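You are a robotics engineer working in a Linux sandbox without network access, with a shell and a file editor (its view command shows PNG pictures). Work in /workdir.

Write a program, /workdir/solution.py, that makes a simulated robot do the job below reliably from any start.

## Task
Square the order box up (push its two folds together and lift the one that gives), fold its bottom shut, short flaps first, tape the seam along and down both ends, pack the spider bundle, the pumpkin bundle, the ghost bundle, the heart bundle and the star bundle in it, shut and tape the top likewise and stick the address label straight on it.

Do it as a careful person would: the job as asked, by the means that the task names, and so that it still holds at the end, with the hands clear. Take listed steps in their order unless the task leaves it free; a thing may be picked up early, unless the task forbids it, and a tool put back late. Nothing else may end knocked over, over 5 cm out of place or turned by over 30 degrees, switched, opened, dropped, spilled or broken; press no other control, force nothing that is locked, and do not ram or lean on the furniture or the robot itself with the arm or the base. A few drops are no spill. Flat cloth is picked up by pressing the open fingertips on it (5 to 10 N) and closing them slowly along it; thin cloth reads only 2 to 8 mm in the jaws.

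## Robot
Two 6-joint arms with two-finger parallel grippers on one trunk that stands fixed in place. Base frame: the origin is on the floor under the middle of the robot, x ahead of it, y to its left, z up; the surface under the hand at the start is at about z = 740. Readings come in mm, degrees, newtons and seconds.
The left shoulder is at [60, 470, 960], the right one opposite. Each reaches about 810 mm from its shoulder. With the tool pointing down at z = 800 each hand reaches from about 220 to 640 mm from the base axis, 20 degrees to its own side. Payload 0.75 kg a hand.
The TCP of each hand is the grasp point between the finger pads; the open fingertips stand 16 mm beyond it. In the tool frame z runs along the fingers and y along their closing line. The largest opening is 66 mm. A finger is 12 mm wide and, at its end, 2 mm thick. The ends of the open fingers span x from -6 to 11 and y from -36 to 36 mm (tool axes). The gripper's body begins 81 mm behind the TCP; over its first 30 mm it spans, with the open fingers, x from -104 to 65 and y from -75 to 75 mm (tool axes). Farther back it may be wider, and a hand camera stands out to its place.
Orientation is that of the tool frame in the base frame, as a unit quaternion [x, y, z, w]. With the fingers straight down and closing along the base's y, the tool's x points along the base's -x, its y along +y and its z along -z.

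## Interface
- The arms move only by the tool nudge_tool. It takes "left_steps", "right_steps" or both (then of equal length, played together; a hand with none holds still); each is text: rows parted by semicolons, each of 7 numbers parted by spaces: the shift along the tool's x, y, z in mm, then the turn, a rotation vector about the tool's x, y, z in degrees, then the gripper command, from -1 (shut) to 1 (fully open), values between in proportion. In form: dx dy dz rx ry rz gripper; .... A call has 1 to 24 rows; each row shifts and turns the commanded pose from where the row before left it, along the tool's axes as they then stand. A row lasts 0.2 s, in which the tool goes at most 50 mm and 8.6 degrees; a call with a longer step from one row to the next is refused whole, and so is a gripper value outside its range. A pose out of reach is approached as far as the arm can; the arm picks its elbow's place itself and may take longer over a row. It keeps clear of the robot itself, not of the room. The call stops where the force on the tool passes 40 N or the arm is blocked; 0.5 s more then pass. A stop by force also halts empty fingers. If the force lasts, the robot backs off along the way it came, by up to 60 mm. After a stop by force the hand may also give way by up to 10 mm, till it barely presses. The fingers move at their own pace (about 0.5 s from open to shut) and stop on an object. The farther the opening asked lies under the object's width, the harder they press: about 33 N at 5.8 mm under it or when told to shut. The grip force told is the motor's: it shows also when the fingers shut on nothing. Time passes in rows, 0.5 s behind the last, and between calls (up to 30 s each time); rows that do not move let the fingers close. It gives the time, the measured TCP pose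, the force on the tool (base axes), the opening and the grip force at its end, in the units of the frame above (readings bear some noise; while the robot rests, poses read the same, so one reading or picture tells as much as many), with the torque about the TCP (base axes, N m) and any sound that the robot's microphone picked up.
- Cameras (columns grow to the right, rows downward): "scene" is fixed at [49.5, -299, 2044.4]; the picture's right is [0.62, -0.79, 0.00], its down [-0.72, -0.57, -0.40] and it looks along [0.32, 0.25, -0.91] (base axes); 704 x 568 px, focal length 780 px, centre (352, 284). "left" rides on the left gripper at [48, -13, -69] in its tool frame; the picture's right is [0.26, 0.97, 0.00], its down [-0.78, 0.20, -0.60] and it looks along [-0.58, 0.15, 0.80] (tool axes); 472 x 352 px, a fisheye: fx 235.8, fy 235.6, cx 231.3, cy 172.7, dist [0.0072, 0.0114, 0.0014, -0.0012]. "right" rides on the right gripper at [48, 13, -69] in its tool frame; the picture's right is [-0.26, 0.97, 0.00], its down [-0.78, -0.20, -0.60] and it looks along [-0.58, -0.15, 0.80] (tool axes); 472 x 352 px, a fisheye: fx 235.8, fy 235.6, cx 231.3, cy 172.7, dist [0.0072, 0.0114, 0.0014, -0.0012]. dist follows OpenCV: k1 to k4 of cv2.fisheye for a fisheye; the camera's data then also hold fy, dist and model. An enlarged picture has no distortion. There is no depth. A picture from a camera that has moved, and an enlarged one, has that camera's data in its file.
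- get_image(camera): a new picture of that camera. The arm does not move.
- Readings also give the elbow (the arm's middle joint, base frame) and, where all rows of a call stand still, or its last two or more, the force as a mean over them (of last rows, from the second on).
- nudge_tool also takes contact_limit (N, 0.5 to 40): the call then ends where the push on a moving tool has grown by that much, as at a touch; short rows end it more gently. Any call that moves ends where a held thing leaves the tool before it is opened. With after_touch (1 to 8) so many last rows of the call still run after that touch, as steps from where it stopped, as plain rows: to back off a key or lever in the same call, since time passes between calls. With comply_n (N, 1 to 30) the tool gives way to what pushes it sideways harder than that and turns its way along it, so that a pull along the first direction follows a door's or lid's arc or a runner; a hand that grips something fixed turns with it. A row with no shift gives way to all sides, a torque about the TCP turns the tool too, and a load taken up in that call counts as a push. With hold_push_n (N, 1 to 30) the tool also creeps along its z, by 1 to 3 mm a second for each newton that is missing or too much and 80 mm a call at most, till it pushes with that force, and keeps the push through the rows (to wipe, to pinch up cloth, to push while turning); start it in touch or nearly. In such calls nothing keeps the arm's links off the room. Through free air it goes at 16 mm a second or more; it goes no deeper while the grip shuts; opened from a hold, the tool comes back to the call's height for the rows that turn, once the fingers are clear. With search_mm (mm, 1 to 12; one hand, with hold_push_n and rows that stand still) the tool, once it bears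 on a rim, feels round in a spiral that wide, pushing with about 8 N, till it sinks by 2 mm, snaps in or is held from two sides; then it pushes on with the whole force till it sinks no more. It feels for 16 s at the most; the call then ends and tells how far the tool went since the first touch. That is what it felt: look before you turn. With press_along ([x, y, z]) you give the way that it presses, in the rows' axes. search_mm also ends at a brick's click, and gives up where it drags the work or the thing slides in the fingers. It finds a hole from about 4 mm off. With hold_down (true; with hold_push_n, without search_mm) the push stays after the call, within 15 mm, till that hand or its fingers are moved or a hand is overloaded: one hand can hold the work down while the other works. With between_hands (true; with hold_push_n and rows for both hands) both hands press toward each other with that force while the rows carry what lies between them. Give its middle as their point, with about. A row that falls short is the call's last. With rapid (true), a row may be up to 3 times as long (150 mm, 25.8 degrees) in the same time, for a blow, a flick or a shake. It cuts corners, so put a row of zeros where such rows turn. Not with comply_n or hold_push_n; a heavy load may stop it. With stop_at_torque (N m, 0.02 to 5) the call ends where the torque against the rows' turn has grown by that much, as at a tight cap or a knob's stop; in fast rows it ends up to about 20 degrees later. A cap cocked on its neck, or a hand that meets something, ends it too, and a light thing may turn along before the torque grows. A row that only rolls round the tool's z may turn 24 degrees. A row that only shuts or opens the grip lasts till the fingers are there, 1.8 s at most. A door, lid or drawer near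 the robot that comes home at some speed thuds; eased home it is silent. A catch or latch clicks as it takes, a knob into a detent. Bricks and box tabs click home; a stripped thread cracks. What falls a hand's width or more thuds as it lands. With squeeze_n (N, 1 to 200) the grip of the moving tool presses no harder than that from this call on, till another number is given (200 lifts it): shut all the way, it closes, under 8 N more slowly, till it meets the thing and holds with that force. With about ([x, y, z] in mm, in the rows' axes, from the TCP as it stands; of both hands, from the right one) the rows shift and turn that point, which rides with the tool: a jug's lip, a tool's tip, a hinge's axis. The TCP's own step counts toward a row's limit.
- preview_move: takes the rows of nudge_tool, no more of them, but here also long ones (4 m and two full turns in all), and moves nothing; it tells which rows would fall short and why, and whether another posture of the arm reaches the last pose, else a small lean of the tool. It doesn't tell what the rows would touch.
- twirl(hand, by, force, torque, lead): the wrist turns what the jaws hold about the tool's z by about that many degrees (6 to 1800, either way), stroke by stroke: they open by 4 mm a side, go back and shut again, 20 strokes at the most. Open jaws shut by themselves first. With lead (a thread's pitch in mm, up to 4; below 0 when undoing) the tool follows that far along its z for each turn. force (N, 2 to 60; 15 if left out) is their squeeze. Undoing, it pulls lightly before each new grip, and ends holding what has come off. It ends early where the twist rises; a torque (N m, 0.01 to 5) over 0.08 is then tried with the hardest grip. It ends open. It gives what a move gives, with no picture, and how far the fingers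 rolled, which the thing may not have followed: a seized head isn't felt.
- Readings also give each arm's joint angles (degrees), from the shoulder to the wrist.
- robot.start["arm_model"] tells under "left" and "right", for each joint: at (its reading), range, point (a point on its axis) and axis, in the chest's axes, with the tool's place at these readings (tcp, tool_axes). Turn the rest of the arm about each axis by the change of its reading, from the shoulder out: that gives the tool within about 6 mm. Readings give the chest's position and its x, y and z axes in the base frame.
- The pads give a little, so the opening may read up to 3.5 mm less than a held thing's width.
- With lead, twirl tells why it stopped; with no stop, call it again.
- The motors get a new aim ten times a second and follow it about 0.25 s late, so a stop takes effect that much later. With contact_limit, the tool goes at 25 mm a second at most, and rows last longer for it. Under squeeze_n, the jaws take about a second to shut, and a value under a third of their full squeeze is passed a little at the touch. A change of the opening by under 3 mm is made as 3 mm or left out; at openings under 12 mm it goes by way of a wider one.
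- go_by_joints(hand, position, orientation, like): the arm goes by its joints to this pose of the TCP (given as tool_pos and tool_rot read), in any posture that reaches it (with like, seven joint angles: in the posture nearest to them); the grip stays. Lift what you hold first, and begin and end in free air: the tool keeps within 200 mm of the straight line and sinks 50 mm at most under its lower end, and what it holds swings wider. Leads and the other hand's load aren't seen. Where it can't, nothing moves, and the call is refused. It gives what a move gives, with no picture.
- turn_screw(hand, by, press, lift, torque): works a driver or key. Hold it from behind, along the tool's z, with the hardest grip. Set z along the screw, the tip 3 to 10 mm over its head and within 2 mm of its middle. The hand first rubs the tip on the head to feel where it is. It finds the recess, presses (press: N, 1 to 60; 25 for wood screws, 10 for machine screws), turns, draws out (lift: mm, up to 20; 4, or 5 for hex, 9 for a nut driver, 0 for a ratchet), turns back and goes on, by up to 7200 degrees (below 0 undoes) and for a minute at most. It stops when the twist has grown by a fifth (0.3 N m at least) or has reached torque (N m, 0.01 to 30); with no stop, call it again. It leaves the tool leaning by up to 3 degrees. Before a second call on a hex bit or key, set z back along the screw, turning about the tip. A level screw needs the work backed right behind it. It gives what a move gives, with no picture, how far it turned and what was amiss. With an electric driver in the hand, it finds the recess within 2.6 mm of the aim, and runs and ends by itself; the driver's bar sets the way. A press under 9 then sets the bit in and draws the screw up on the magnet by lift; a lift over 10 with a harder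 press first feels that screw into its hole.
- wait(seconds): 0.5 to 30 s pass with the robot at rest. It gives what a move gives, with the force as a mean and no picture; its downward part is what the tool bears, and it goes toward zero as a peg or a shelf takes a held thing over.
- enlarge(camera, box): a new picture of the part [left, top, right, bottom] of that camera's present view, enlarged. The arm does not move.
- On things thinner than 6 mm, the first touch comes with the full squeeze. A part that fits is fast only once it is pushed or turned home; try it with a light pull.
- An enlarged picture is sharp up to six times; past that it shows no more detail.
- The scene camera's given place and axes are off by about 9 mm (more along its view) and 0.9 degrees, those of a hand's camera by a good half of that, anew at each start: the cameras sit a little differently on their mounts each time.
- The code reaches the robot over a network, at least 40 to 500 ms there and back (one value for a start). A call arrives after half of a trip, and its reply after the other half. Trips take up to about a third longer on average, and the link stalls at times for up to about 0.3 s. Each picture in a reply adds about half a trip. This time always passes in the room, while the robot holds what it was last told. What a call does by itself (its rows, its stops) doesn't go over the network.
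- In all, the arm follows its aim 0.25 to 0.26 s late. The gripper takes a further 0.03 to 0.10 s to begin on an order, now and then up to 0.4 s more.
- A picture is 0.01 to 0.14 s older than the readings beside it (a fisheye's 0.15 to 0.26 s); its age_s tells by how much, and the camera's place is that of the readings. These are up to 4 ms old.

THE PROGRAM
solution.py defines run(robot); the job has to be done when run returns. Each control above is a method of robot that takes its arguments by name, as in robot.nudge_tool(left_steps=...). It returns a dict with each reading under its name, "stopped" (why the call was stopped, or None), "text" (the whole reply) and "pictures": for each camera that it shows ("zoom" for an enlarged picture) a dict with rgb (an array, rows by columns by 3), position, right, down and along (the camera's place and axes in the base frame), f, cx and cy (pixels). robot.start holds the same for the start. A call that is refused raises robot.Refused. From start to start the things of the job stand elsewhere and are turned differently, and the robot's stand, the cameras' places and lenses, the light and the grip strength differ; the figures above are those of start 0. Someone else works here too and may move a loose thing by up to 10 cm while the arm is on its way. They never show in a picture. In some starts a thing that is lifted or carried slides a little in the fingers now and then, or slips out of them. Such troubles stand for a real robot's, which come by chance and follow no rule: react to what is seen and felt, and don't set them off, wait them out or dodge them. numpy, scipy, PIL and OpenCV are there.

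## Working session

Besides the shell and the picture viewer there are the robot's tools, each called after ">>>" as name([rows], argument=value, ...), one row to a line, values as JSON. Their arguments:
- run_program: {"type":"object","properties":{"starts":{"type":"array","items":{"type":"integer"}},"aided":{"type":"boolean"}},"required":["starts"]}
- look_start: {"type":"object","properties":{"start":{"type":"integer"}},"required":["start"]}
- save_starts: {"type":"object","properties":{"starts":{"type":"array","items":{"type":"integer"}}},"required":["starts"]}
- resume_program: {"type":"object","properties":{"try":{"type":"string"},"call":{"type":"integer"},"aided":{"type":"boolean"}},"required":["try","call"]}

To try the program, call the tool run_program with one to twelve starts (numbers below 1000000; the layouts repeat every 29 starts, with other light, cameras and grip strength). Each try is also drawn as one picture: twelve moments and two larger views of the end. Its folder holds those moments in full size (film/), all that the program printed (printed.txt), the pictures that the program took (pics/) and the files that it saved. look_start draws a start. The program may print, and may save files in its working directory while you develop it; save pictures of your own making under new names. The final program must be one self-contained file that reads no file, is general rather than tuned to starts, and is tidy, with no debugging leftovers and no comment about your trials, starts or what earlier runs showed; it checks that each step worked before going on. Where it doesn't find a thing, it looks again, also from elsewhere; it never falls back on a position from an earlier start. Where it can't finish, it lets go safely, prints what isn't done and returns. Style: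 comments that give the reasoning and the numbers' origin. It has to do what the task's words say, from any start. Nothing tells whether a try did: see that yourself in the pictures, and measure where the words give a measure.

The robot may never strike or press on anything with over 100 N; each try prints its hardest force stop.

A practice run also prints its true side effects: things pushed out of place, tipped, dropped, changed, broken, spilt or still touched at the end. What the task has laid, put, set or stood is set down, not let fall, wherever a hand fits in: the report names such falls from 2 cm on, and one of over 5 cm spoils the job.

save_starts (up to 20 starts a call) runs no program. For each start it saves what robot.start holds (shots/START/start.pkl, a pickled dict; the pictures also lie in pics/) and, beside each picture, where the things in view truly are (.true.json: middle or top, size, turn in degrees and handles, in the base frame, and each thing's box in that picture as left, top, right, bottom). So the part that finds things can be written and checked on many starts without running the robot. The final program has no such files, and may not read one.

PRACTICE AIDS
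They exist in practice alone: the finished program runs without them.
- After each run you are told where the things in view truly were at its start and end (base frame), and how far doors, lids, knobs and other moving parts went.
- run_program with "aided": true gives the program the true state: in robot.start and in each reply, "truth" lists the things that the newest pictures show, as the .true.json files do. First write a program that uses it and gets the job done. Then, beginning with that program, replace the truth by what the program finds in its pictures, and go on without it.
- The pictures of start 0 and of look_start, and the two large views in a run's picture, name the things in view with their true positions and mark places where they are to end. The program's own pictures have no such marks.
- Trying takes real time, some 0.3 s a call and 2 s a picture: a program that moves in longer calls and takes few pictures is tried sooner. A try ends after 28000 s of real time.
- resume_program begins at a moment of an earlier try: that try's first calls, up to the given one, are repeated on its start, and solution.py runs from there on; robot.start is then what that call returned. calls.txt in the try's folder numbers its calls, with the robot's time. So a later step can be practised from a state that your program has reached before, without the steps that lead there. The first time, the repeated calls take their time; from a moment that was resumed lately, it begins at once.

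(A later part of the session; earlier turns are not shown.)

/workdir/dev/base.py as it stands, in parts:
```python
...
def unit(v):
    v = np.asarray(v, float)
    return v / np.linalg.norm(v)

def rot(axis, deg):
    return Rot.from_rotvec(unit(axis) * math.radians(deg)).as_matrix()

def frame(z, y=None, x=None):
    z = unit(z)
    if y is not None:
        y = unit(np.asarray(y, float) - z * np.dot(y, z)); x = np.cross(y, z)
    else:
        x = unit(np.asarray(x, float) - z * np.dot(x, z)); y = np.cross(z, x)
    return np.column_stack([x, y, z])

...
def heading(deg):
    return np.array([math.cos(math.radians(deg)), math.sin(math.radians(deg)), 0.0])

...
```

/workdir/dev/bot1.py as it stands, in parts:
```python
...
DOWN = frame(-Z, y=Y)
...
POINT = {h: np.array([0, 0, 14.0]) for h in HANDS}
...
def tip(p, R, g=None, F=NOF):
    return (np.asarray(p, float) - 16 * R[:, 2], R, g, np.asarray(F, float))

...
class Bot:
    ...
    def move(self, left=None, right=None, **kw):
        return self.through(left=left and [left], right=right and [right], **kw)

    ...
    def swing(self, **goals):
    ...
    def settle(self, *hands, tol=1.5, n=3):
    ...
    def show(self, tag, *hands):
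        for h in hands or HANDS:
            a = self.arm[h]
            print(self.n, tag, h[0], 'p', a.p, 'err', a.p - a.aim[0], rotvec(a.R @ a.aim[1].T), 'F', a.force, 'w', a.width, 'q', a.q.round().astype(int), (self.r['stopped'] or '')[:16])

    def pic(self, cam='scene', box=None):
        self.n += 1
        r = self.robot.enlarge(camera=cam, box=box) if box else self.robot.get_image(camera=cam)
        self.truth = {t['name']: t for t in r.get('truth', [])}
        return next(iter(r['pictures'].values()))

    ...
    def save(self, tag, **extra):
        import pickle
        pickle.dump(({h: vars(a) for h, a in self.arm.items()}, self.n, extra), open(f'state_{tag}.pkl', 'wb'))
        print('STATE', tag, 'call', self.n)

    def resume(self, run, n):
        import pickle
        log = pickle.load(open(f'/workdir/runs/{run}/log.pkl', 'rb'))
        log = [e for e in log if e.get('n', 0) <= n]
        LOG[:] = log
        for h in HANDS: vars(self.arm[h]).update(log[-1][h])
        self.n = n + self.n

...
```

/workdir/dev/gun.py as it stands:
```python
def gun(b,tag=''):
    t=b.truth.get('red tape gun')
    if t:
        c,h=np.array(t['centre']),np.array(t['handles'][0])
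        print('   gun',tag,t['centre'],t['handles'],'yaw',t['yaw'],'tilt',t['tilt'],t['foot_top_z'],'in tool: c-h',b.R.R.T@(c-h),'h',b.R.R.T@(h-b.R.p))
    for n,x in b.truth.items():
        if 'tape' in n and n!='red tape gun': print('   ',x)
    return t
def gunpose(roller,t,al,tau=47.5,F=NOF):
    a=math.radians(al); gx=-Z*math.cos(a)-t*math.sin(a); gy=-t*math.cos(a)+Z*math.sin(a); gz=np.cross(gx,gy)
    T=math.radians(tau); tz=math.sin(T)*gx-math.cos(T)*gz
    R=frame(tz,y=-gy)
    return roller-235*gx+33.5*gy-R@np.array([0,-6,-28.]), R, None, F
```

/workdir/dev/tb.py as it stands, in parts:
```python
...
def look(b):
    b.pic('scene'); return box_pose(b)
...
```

>>> resume_program(try="028_start2", call=123, aided=true)

```text
start 2: the program ran to its end; ended at 242 s after 36 calls; force stops 0; side effects: none; picture: runs/032_start2/film.png
truly, at the start (base frame, mm): order box middle [449.0, -92.0, 742.0], turned -102.0 degrees; spider bundle middle [346.0, 327.0, 769.0], turned 8.0 degrees; order box inside top [410.0, -84.0, 818.0], turned -102.0 degrees; pumpkin bundle middle [311.0, 230.0, 769.0], turned 8.0 degrees; ghost bundle middle [404.0, 242.0, 769.0], turned 8.0 degrees; heart bundle middle [323.0, 136.0, 769.0], turned 8.0 degrees; star bundle middle [417.0, 148.0, 769.0], turned 8.0 degrees; address label middle [649.0, -312.0, 815.0], turned -86.0 degrees; order picking board middle [358.0, 233.0, 747.0], turned 8.0 degrees; order box front bottom flap middle [367.0, -75.0, 742.0], turned to 0.0 degrees (shut 90.0, open 0.0); order box left bottom flap middle [377.0, -42.0, 748.0], turned to 0.0 degrees (shut 90.0, open 0.0); order box back bottom flap middle [336.0, -222.0, 751.0], turned to 0.0 degrees (shut 90.0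, open 0.0); order box left wall middle [456.0, -58.0, 748.0], turned to 2.0 degrees (shut 90.0, open 0.0); dust cap middle [535.0, 360.0, 760.0], turned -90.0 degrees; order box back wall middle [418.0, -239.0, 751.0], turned to 178.0 degrees (shut 90.0, open 0.0); spacer ring middle [535.0, 430.0, 764.0], turned -90.0 degrees
truly, at the end (base frame, mm): order box middle [312.0, -160.0, 861.0], turned -50.0 degrees; spider bundle middle [346.0, 327.0, 769.0], turned 8.0 degrees; order box inside top [370.0, -110.0, 901.0], turned -50.0 degrees; pumpkin bundle middle [311.0, 230.0, 769.0], turned 8.0 degrees; ghost bundle middle [404.0, 242.0, 769.0], turned 8.0 degrees; heart bundle middle [323.0, 136.0, 769.0], turned 8.0 degrees; star bundle middle [417.0, 148.0, 769.0], turned 8.0 degrees; address label middle [649.0, -312.0, 815.0], turned -86.0 degrees; order box left bottom flap middle [323.0, -56.0, 905.0], turned to 87.4 degrees (shut 90.0, open 0.0); order box front bottom flap middle [331.0, -143.0, 936.0], turned to 41.7 degrees (shut 90.0, open 0.0); order box back bottom flap middle [410.0, -81.0, 933.0], turned to 47.4 degrees (shut 90.0, open 0.0); order box right bottom flap middle [419.0, -167.0, 905.0], turned to 87.7 degrees (shut 90.0, open 0.0); order box left wall middle [299.0, -26.0, 861.0], turned to 88.8 degrees (shut 90.0, open 0.0); order box back wall middle [431.0, -63.0, 861.0], turned to 91.2 degrees (shut 90.0, open 0.0); order box left top flap middle [299.0, -26.0, 782.0], turned to 0.0 degrees (shut 90.0, open 0.0); order box back top flap middle [430.0, -64.0, 778.0], turned to 1.3 degrees (shut 90.0, open 0.0)
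truly, parts that move: order box front bottom flap turns from 90 (shut) to 0 (open) degrees: 0 at the start, -1.4 to 80.6 on the way, 41.7 at the end; order box left bottom flap turns from 90 (shut) to 0 (open) degrees: 0 at the start, 0 to 90 on the way, 87.4 at the end; order box back bottom flap turns from 90 (shut) to 0 (open) degrees: 0 at the start, -3.9 to 90.3 on the way, 47.4 at the end; order box left wall turns from 90 (shut) to 0 (open) degrees: 2 at the start, 2 to 88.8 on the way, 88.8 at the end; order box back wall turns from 90 (shut) to 0 (open) degrees: 178 at the start, 91.2 to 178 on the way, 91.2 at the end; order box right bottom flap turns from 90 (shut) to 0 (open) degrees: 77.3 at the start, 77.3 to 90 on the way, 87.7 at the end; order box right wall turns from 90 (shut) to 0 (open) degrees: 87.4 at the start, 87.4 to 88.6 on the way, 88.4 at the end; order box right top flap turns from 90 (shut) to 0 (open) degrees: -0 at the start, -0 to -0 on the way, -0 at the end
    box c [ 377.9 -110.4  860.9] yaw -43.9 w [   0.6   -0.3 -100. ] res 3.6 bb=-4 b=93 fb=-1 lb=80 l=87 rb=77 rt=-0 r=87
    box c [ 380.1 -113.1  860.5] yaw -42.6 w [   0.2    0.  -100. ] res 2.7 bb=-4 bt=1 b=92 fb=-1 lb=79 l=88 rb=77 r=88
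134 hold r p [ 380.1 -107.3  910.2] err [0.1 1.  7.8] [ 0.6 -0.6 -0.3] F [-0.5  0.7  9.3] w 54.4 q [49 28 79  0 72  3] 
    box c [ 380.9 -112.1  860.5] yaw -42.5 w [   0.2    0.  -100. ] res 2.7 bb=-4 bt=2 b=92 fb=-1 lb=85 l=88 rb=84 r=88
137 pre l p [ 361.6    0.8 1006. ] err [-1.1 -0.2  3.6] [-0.3 -0.7 -0.1] F [ 0.4 -0.5  1.9] w 0.0 q [ 38  28  93  93  66 149] 
139 load l p [359.8  -2.4 999.6] err [-0.2 -0.6  7.3] [-0.8 -0.6  0.5] F [-0.4  4.1 23.2] w 0.0 q [ 39  29  93  95  65 148] 
    box c [ 380.6 -112.6  860.6] yaw -42.3 w [   0.1   -0.1 -100. ] res 2.7 bb=-0 bt=1 b=92 fb=-1 lb=86 l=88 rb=84 r=88
141 30 l p [339.8 -25.1 994.6] err [ 3.1  0.9 12.3] [-0.9 -1.4  1.1] F [ 1.1 -0.2 20.7] w 0.0 q [ 43  29  94  98  61 145] 
    box c [ 380.6 -113.1  860.5] yaw -42.4 w [   0.1   -0.  -100. ] res 2.7 bb=23 bt=1 b=91 fb=-1 lb=87 l=89 rb=86 r=89
143 42 l p [327.7 -37.8 984.6] err [ 0.  -1.9 12.2] [-1.1 -1.2  0.4] F [ 1.2 -5.5 14.9] w 0.0 q [ 45  29  93  93  57 149] 
    box c [ 380.2 -112.4  861. ] yaw -42.7 w [   0.4   -0.4 -100. ] res 2.6 bb=37 bt=2 b=92 fb=-1 lb=88 l=88 rb=88 r=88
    box c [ 386.6 -102.1  863.3] yaw -43.3 w [  -1.5   -2.6 -100. ] res 3.6 bb=54 b=92 fb=-1 lb=86 lt=0 l=88 rb=88 r=88
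    box c [387.3 -97.8 860.7] yaw -44.3 w [  -0.6    0.1 -100. ] res 3.3 bb=57 b=92 fb=0 lb=86 lt=0 l=88 rb=89 r=88
154 30 r p [ 373.6 -154.   977.3] err [-1.3 -2.  -5. ] [-1.6 -0.  -0.4] F [-4.7 -0.9 14. ] w 0.0 q [ 28   6 135 123  53 -58] 
    box c [387.7 -97.6 860.5] yaw -44.6 w [  -1.1    0.1 -100. ] res 3.4 bb=58 b=92 fb=26 ft=-1 lb=87 lt=0 l=88 rb=88
156 90 l p [313.8 -44.8 922. ] err [-6.6 -5.9  2.4] [-0.8  0.7 -0.1] F [-7.1  0.5  5.9] w 0.0 q [ 49  48  53  47  83 172] 
156 90 r p [ 394.1 -137.1  925.5] err [-1.   4.8  5.9] [ 1.2  0.8 -0.3] F [4.1 5.3 9.5] w 0.0 q [ 34  10 117  64  29   2] 
    box c [ 372.2 -112.6  860.4] yaw -45.2 w [  -0.     0.9 -100. ] res 3.1 bb=90 bt=-2 b=92 fb=81 ft=11 lb=90 lt=0 l=88 rb=90
    box c [ 371.  -111.4  860.8] yaw -50.2 w [  -0.7    0.6 -100. ] res 3.8 bb=47 b=91 fb=42 ft=2 lb=87 lt=0 l=89 rb=88
```

```bash
cd /workdir; tail -2 runs/032_start2/calls.txt; ls runs/01[3-9]_start2/pics/*.png | tr '\n' ' ' | sed 's/runs\///g; s/_start2\/pics//g'
```

```text
158 241.8 s nudge_tool
159 242.1 s get_image
013/000_left.png 013/000_right.png 013/000_scene.png 013/002_right.png 013/007_right.png 013/009_right.png 013/012_right.png 013/014_right.png 013/017_right.png 013/020_right.png 013/021_scene.png 014/000_left.png 014/000_right.png 014/000_scene.png 014/002_right.png 014/007_right.png 014/009_right.png 014/012_right.png 014/015_right.png 014/017_right.png 014/024_right.png 014/025_scene.png 014/027_left.png 015/028_left.png 015/034_zoom.png 015/036_zoom.png 015/038_zoom.png 015/039_zoom.png 015/041_zoom.png 015/042_zoom.png 015/045_zoom.png 015/046_zoom.png 015/048_zoom.png 015/049_zoom.png 015/052_zoom.png 015/053_zoom.png 016/058_zoom.png 016/060_zoom.png 016/063_zoom.png 016/065_zoom.png 016/067_zoom.png 016/070_zoom.png 016/072_zoom.png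 016/073_scene.png 017/079_left.png 017/082_left.png 017/084_left.png 017/087_left.png 017/089_left.png 017/090_scene.png 018/082_left.png 018/085_left.png 018/087_left.png 019/081_zoom.png 019/084_zoom.png 019/086_zoom.png 019/094_zoom.png 019/096_zoom.png 019/098_zoom.png 019/100_scene.png 
```

```bash
cd /workdir; python3 mont.py v/a.png 3 1 runs/014_start2/pics/007_right.png runs/014_start2/pics/024_right.png runs/015_start2/pics/028_left.png runs/015_start2/pics/036_zoom.png runs/016_start2/pics/060_zoom.png runs/019_start2/pics/084_zoom.png; python3 -c "
from PIL import Image; im=Image.open('v/a.png'); print(im.size); im.thumbnail((1500,1100)); im.save('v/a.png')"; cat mont.py
```

```text
(2112, 1136)
import sys
from PIL import Image, ImageDraw
def mont(files,out,cols=3,scale=1.0,labels=None):
    ims=[Image.open(f).convert('RGB') for f in files]
    w=max(i.width for i in ims);h=max(i.height for i in ims)
    w=int(w*scale);h=int(h*scale)
    rows=(len(ims)+cols-1)//cols
    M=Image.new('RGB',(w*cols,h*rows))
    d=ImageDraw.Draw(M)
    for k,i in enumerate(ims):
        i=i.resize((int(i.width*scale),int(i.height*scale)),Image.LANCZOS)
        M.paste(i,((k%cols)*w,(k//cols)*h))
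        t=labels[k] if labels else '/'.join(files[k].split('/')[-3:])
        d.rectangle([(k%cols)*w,(k//cols)*h,(k%cols)*w+6*len(t)+4,(k//cols)*h+12],fill=(0,0,0))
        d.text(((k%cols)*w+2,(k//cols)*h),t,fill=(255,255,0))
    M.save(out)
if __name__=='__main__':
    mont(sys.argv[4:],sys.argv[1],int(sys.argv[2]),float(sys.argv[3]))
```

View /workdir/v/a.png

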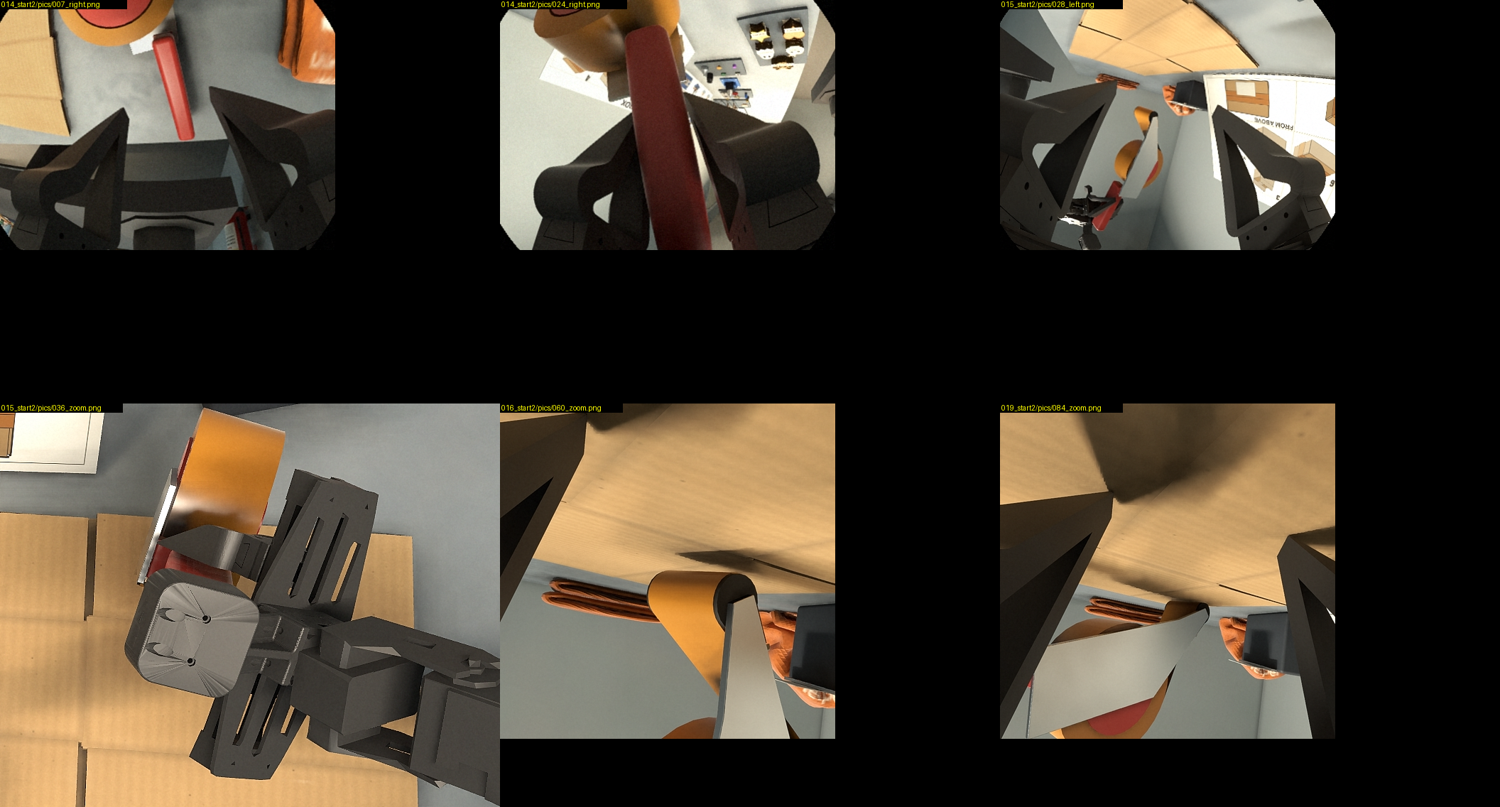

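```bash
cd /workdir; cat >> dev/tb.py <<'EOF'
def tilted(t,a,s=Z,r=0):
    return unit(t*math.tan(math.radians(a))+s*math.tan(math.radians(r))-Z)
def top(b):
    c,R=look(b); u=unit(R[:,0]*[1,1,0]); c=c+42.5*Z
    return c,u,np.cross(Z,u)
def roller(b):
    t=b.truth['red tape gun']; c,h=np.array(t['centre'],float),np.array(t['handles'][0],float)
    d=unit(c-h); gy=unit(-b.R.R[:,1]); gz=unit(np.cross(d,gy)); gx=rot(gz,-10.3)@d
    return c+141.5*gx-50.5*np.cross(gz,gx)
def tapes(b):
    for n,x in b.truth.items():
        if 'tape' in n and n!='red tape gun': print('   ',x)
EOF
cat > dev/t9.py <<'EOF'
def main(robot):
    b=Bot(robot); b.resume('032_start2',158)
    c,u,e=top(b)
    RL=frame(tilted(u,42),x=-Z)
    b.swing(left=tip(c-20*u+100*Z,RL,1),right=([330,-470,1000],DOWN,1)); b.settle('left')
    b.move(left=tip(c-20*u+8*Z,RL),step=8,free=False); b.move(left=tip(c-20*u+8*Z,RL,F=-20*Z),free=False); b.show('hold','left'); c,u,e=top(b)
    b.pic('right'); t=gun(b)
    gx=heading(t['yaw']); h=np.array(t['handles'][0],float)+32*gx; R=frame(-Z,x=gx)
    b.pic('right',[140,0,330,170])
    b.swing(right=(h+100*Z,R,0.6)); b.settle('right')
    b.move(right=(h-8*Z,R),step=15); b.settle('right')
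    b.move(right=(h-8*Z,R,-1),hold=4,free=False)
    b.move(right=(h+100*Z,R),step=8,hold=3,free=False); b.move(right=(h+260*Z,R),step=20)
    POINT['right']=np.array([159,27,145.])
    P=lambda uu,z: c+uu*u+(5.3+z)*Z
    b.swing(right=gunpose(P(160,30),-u,8)); b.settle('right'); b.show('ready','right'); look(b); gun(b)
    off=P(160,30)-roller(b); print('off',off)
    b.move(right=gunpose(P(145,-55)+off,-u,8),step=15); b.settle('right'); look(b); print(roller(b)-P(145,-55)); b.pic('left')
    print('STATE',b.n,repr(off))
    def at(uu,z,F):
        b.move(right=gunpose(P(uu,z)+off,-u,8,F=F),step=6,free=False); b.show('%d %d'%(uu,z),'right'); look(b); r=roller(b)-P(0,0); print('    roller',r@u,r@e,r[2]); tapes(b)
    at(125.5,-55,-8*u); at(125.5,-10,-8*u); at(122,8.5,-6*u-6*Z); at(100,12,-10*Z); b.pic('left'); at(50,12,-10*Z); b.pic('left'); b.pic('scene',[300,100,600,400])
EOF
cat dev/base.py dev/bot1.py dev/gun.py dev/tb.py dev/t9.py > solution.py
```

```text
(no output)
```

>>> resume_program(try="032_start2", call=158, aided=true)

```text
start 2: the program crashed; ended at 259 s after 9 calls; force stops 0; side effects: order carton front bottom is still touched; picture: runs/033_start2/film.png
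truly, at the start (base frame, mm): order box middle [449.0, -92.0, 742.0], turned -102.0 degrees; spider bundle middle [346.0, 327.0, 769.0], turned 8.0 degrees; order box inside top [410.0, -84.0, 818.0], turned -102.0 degrees; pumpkin bundle middle [311.0, 230.0, 769.0], turned 8.0 degrees; ghost bundle middle [404.0, 242.0, 769.0], turned 8.0 degrees; heart bundle middle [323.0, 136.0, 769.0], turned 8.0 degrees; star bundle middle [417.0, 148.0, 769.0], turned 8.0 degrees; address label middle [649.0, -312.0, 815.0], turned -86.0 degrees; order picking board middle [358.0, 233.0, 747.0], turned 8.0 degrees; order box front bottom flap middle [367.0, -75.0, 742.0], turned to 0.0 degrees (shut 90.0, open 0.0); order box left bottom flap middle [377.0, -42.0, 748.0], turned to 0.0 degrees (shut 90.0, open 0.0); order box back bottom flap middle [336.0, -222.0, 751.0], turned to 0.0 degrees (shut 90.0, open 0.0); order box left wall middle [456.0, -58.0, 748.0], turned to 2.0 degrees (shut 90.0, open 0.0); dust cap middle [535.0, 360.0, 760.0], turned -90.0 degrees; order box back wall middle [418.0, -239.0, 751.0], turned to 178.0 degrees (shut 90.0, open 0.0); spacer ring middle [535.0, 430.0, 764.0], turned -90.0 degrees
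truly, at the end (base frame, mm): order box middle [314.0, -209.0, 867.0], turned -84.0 degrees; spider bundle middle [346.0, 327.0, 769.0], turned 8.0 degrees; order box inside top [390.0, -199.0, 906.0], turned -84.0 degrees; pumpkin bundle middle [311.0, 230.0, 769.0], turned 8.0 degrees; ghost bundle middle [404.0, 242.0, 769.0], turned 8.0 degrees; heart bundle middle [323.0, 136.0, 769.0], turned 8.0 degrees; star bundle middle [417.0, 148.0, 769.0], turned 8.0 degrees; address label middle [649.0, -312.0, 815.0], turned -86.0 degrees; order box left bottom flap middle [383.0, -126.0, 905.0], turned to 90.0 degrees (shut 90.0, open 0.0); order box left wall middle [380.0, -91.0, 861.0], turned to 89.8 degrees (shut 90.0, open 0.0); order box front bottom flap middle [352.0, -203.0, 912.0], turned to 90.3 degrees (shut 90.0, open 0.0); order box back bottom flap middle [439.0, -193.0, 939.0], turned to 46.8 degrees (shut 90.0, open 0.0); order box left top flap middle [380.0, -95.0, 781.0], turned to 0.0 degrees (shut 90.0, open 0.0); order box back wall middle [467.0, -194.0, 867.0], turned to 90.2 degrees (shut 90.0, open 0.0); order box front top flap middle [316.0, -214.0, 783.0], turned to 2.3 degrees (shut 90.0, open 0.0); order box right bottom flap middle [398.0, -273.0, 913.0], turned to 90.0 degrees (shut 90.0, open 0.0)
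truly, parts that move: order box front bottom flap turns from 90 (shut) to 0 (open) degrees: 0 at the start, -1.4 to 90.3 on the way, 90.3 at the end; order box left bottom flap turns from 90 (shut) to 0 (open) degrees: 0 at the start, 0 to 90 on the way, 90 at the end; order box back bottom flap turns from 90 (shut) to 0 (open) degrees: 0 at the start, -3.9 to 90.3 on the way, 46.8 at the end; order box left wall turns from 90 (shut) to 0 (open) degrees: 2 at the start, 2 to 90.1 on the way, 89.8 at the end; order box back wall turns from 90 (shut) to 0 (open) degrees: 178 at the start, 89.9 to 178 on the way, 90.2 at the end; order box right bottom flap turns from 90 (shut) to 0 (open) degrees: 77.3 at the start, 77.3 to 90 on the way, 90 at the end; order box right wall turns from 90 (shut) to 0 (open) degrees: 87.4 at the start, 87.4 to 90.1 on the way, 90.1 at the end; order box right top flap turns from 90 (shut) to 0 (open) degrees: -0 at the start, -0 to -0 on the way, -0 at the end
    box c [ 371.1 -111.5  860.9] yaw -50.1 w [  -0.5    0.4 -100. ] res 3.7 bb=47 b=91 fb=42 lb=87 lt=0 l=89 rb=88 r=89
165 hold l p [346.9 -82.  924.9] err [-4.5  5.9  1.6] [0.3 1.6 2.2] F [ 2.8 -7.5 30. ] w 66.0 q [ 66  33  77 -21  32  32] 
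    box c [ 390.8 -201.7  866.5] yaw -84.2 w [  0.8  -4.6 -99.9] res 3.3 bb=47 b=90 fb=90 ft=2 lb=90 lt=0 l=90 rb=90
Traceback (most recent call last):
  File "solution.py", line 297, in run
    main(robot)
    ~~~~^^^^^^^
  File "solution.py", line 364, in main
    gx=heading(t['yaw']); h=np.array(t['handles'][0],float)+32*gx; R=frame(-Z,x=gx)
               ~^^^^^^^
TypeError: 'NoneType' object is not subscriptable
```

```bash
cd /workdir; ls runs/033_start2/pics runs/033_start2/film | tr '\n' ' '; python3 mont.py v/a.png 3 0.6 runs/033_start2/film/0[2-6]*.png $(ls runs/033_start2/pics/*right.png | tail -1)
```

```text
runs/033_start2/film: 00_188s.png 01_200s.png 02_200s.png 03_210s.png 04_223s.png 05_239s.png 06_239s.png 07_242s.png 08_256s.png 09_258s.png 10_258s.png 11_259s.png  runs/033_start2/pics: 201_scene.json 201_scene.png 209_scene.json 209_scene.png 210_right.json 210_right.png 
```

View /workdir/v/a.png

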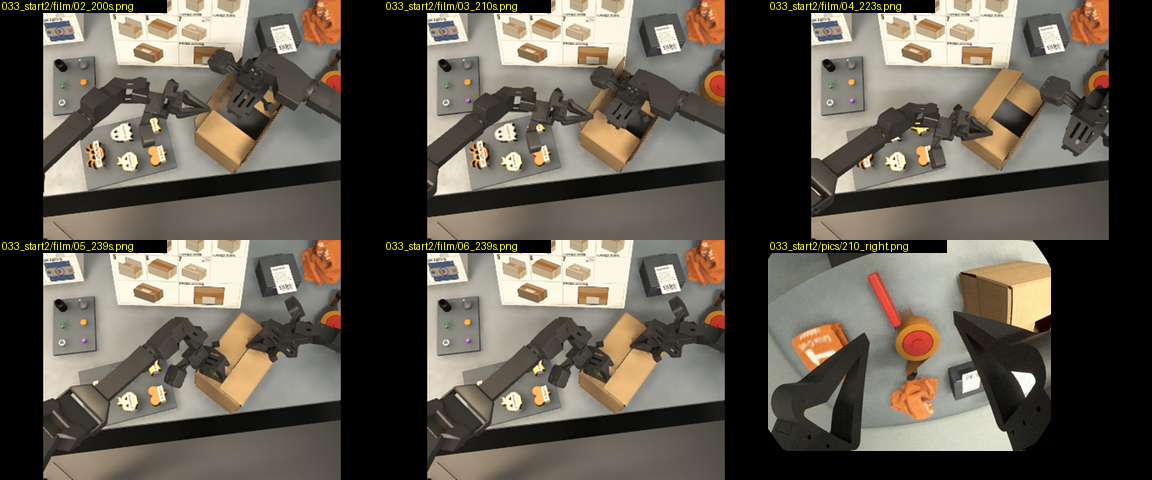

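```bash
cd /workdir; ls; ls dev
```

```text
dev
mont.py
pics
runs
shots
solution.py
start0
v
an_ident.py
base.py
bot0.py
bot1.py
dry.py
e1.py
e2.py
e3.py
g1.py
g2.py
gun.py
p1.py
reach.py
t1.py
t2.py
t3.py
t4.py
t5.py
t6.py
t7.py
t8.py
t9.py
tb.py
top.py
vis.py
```

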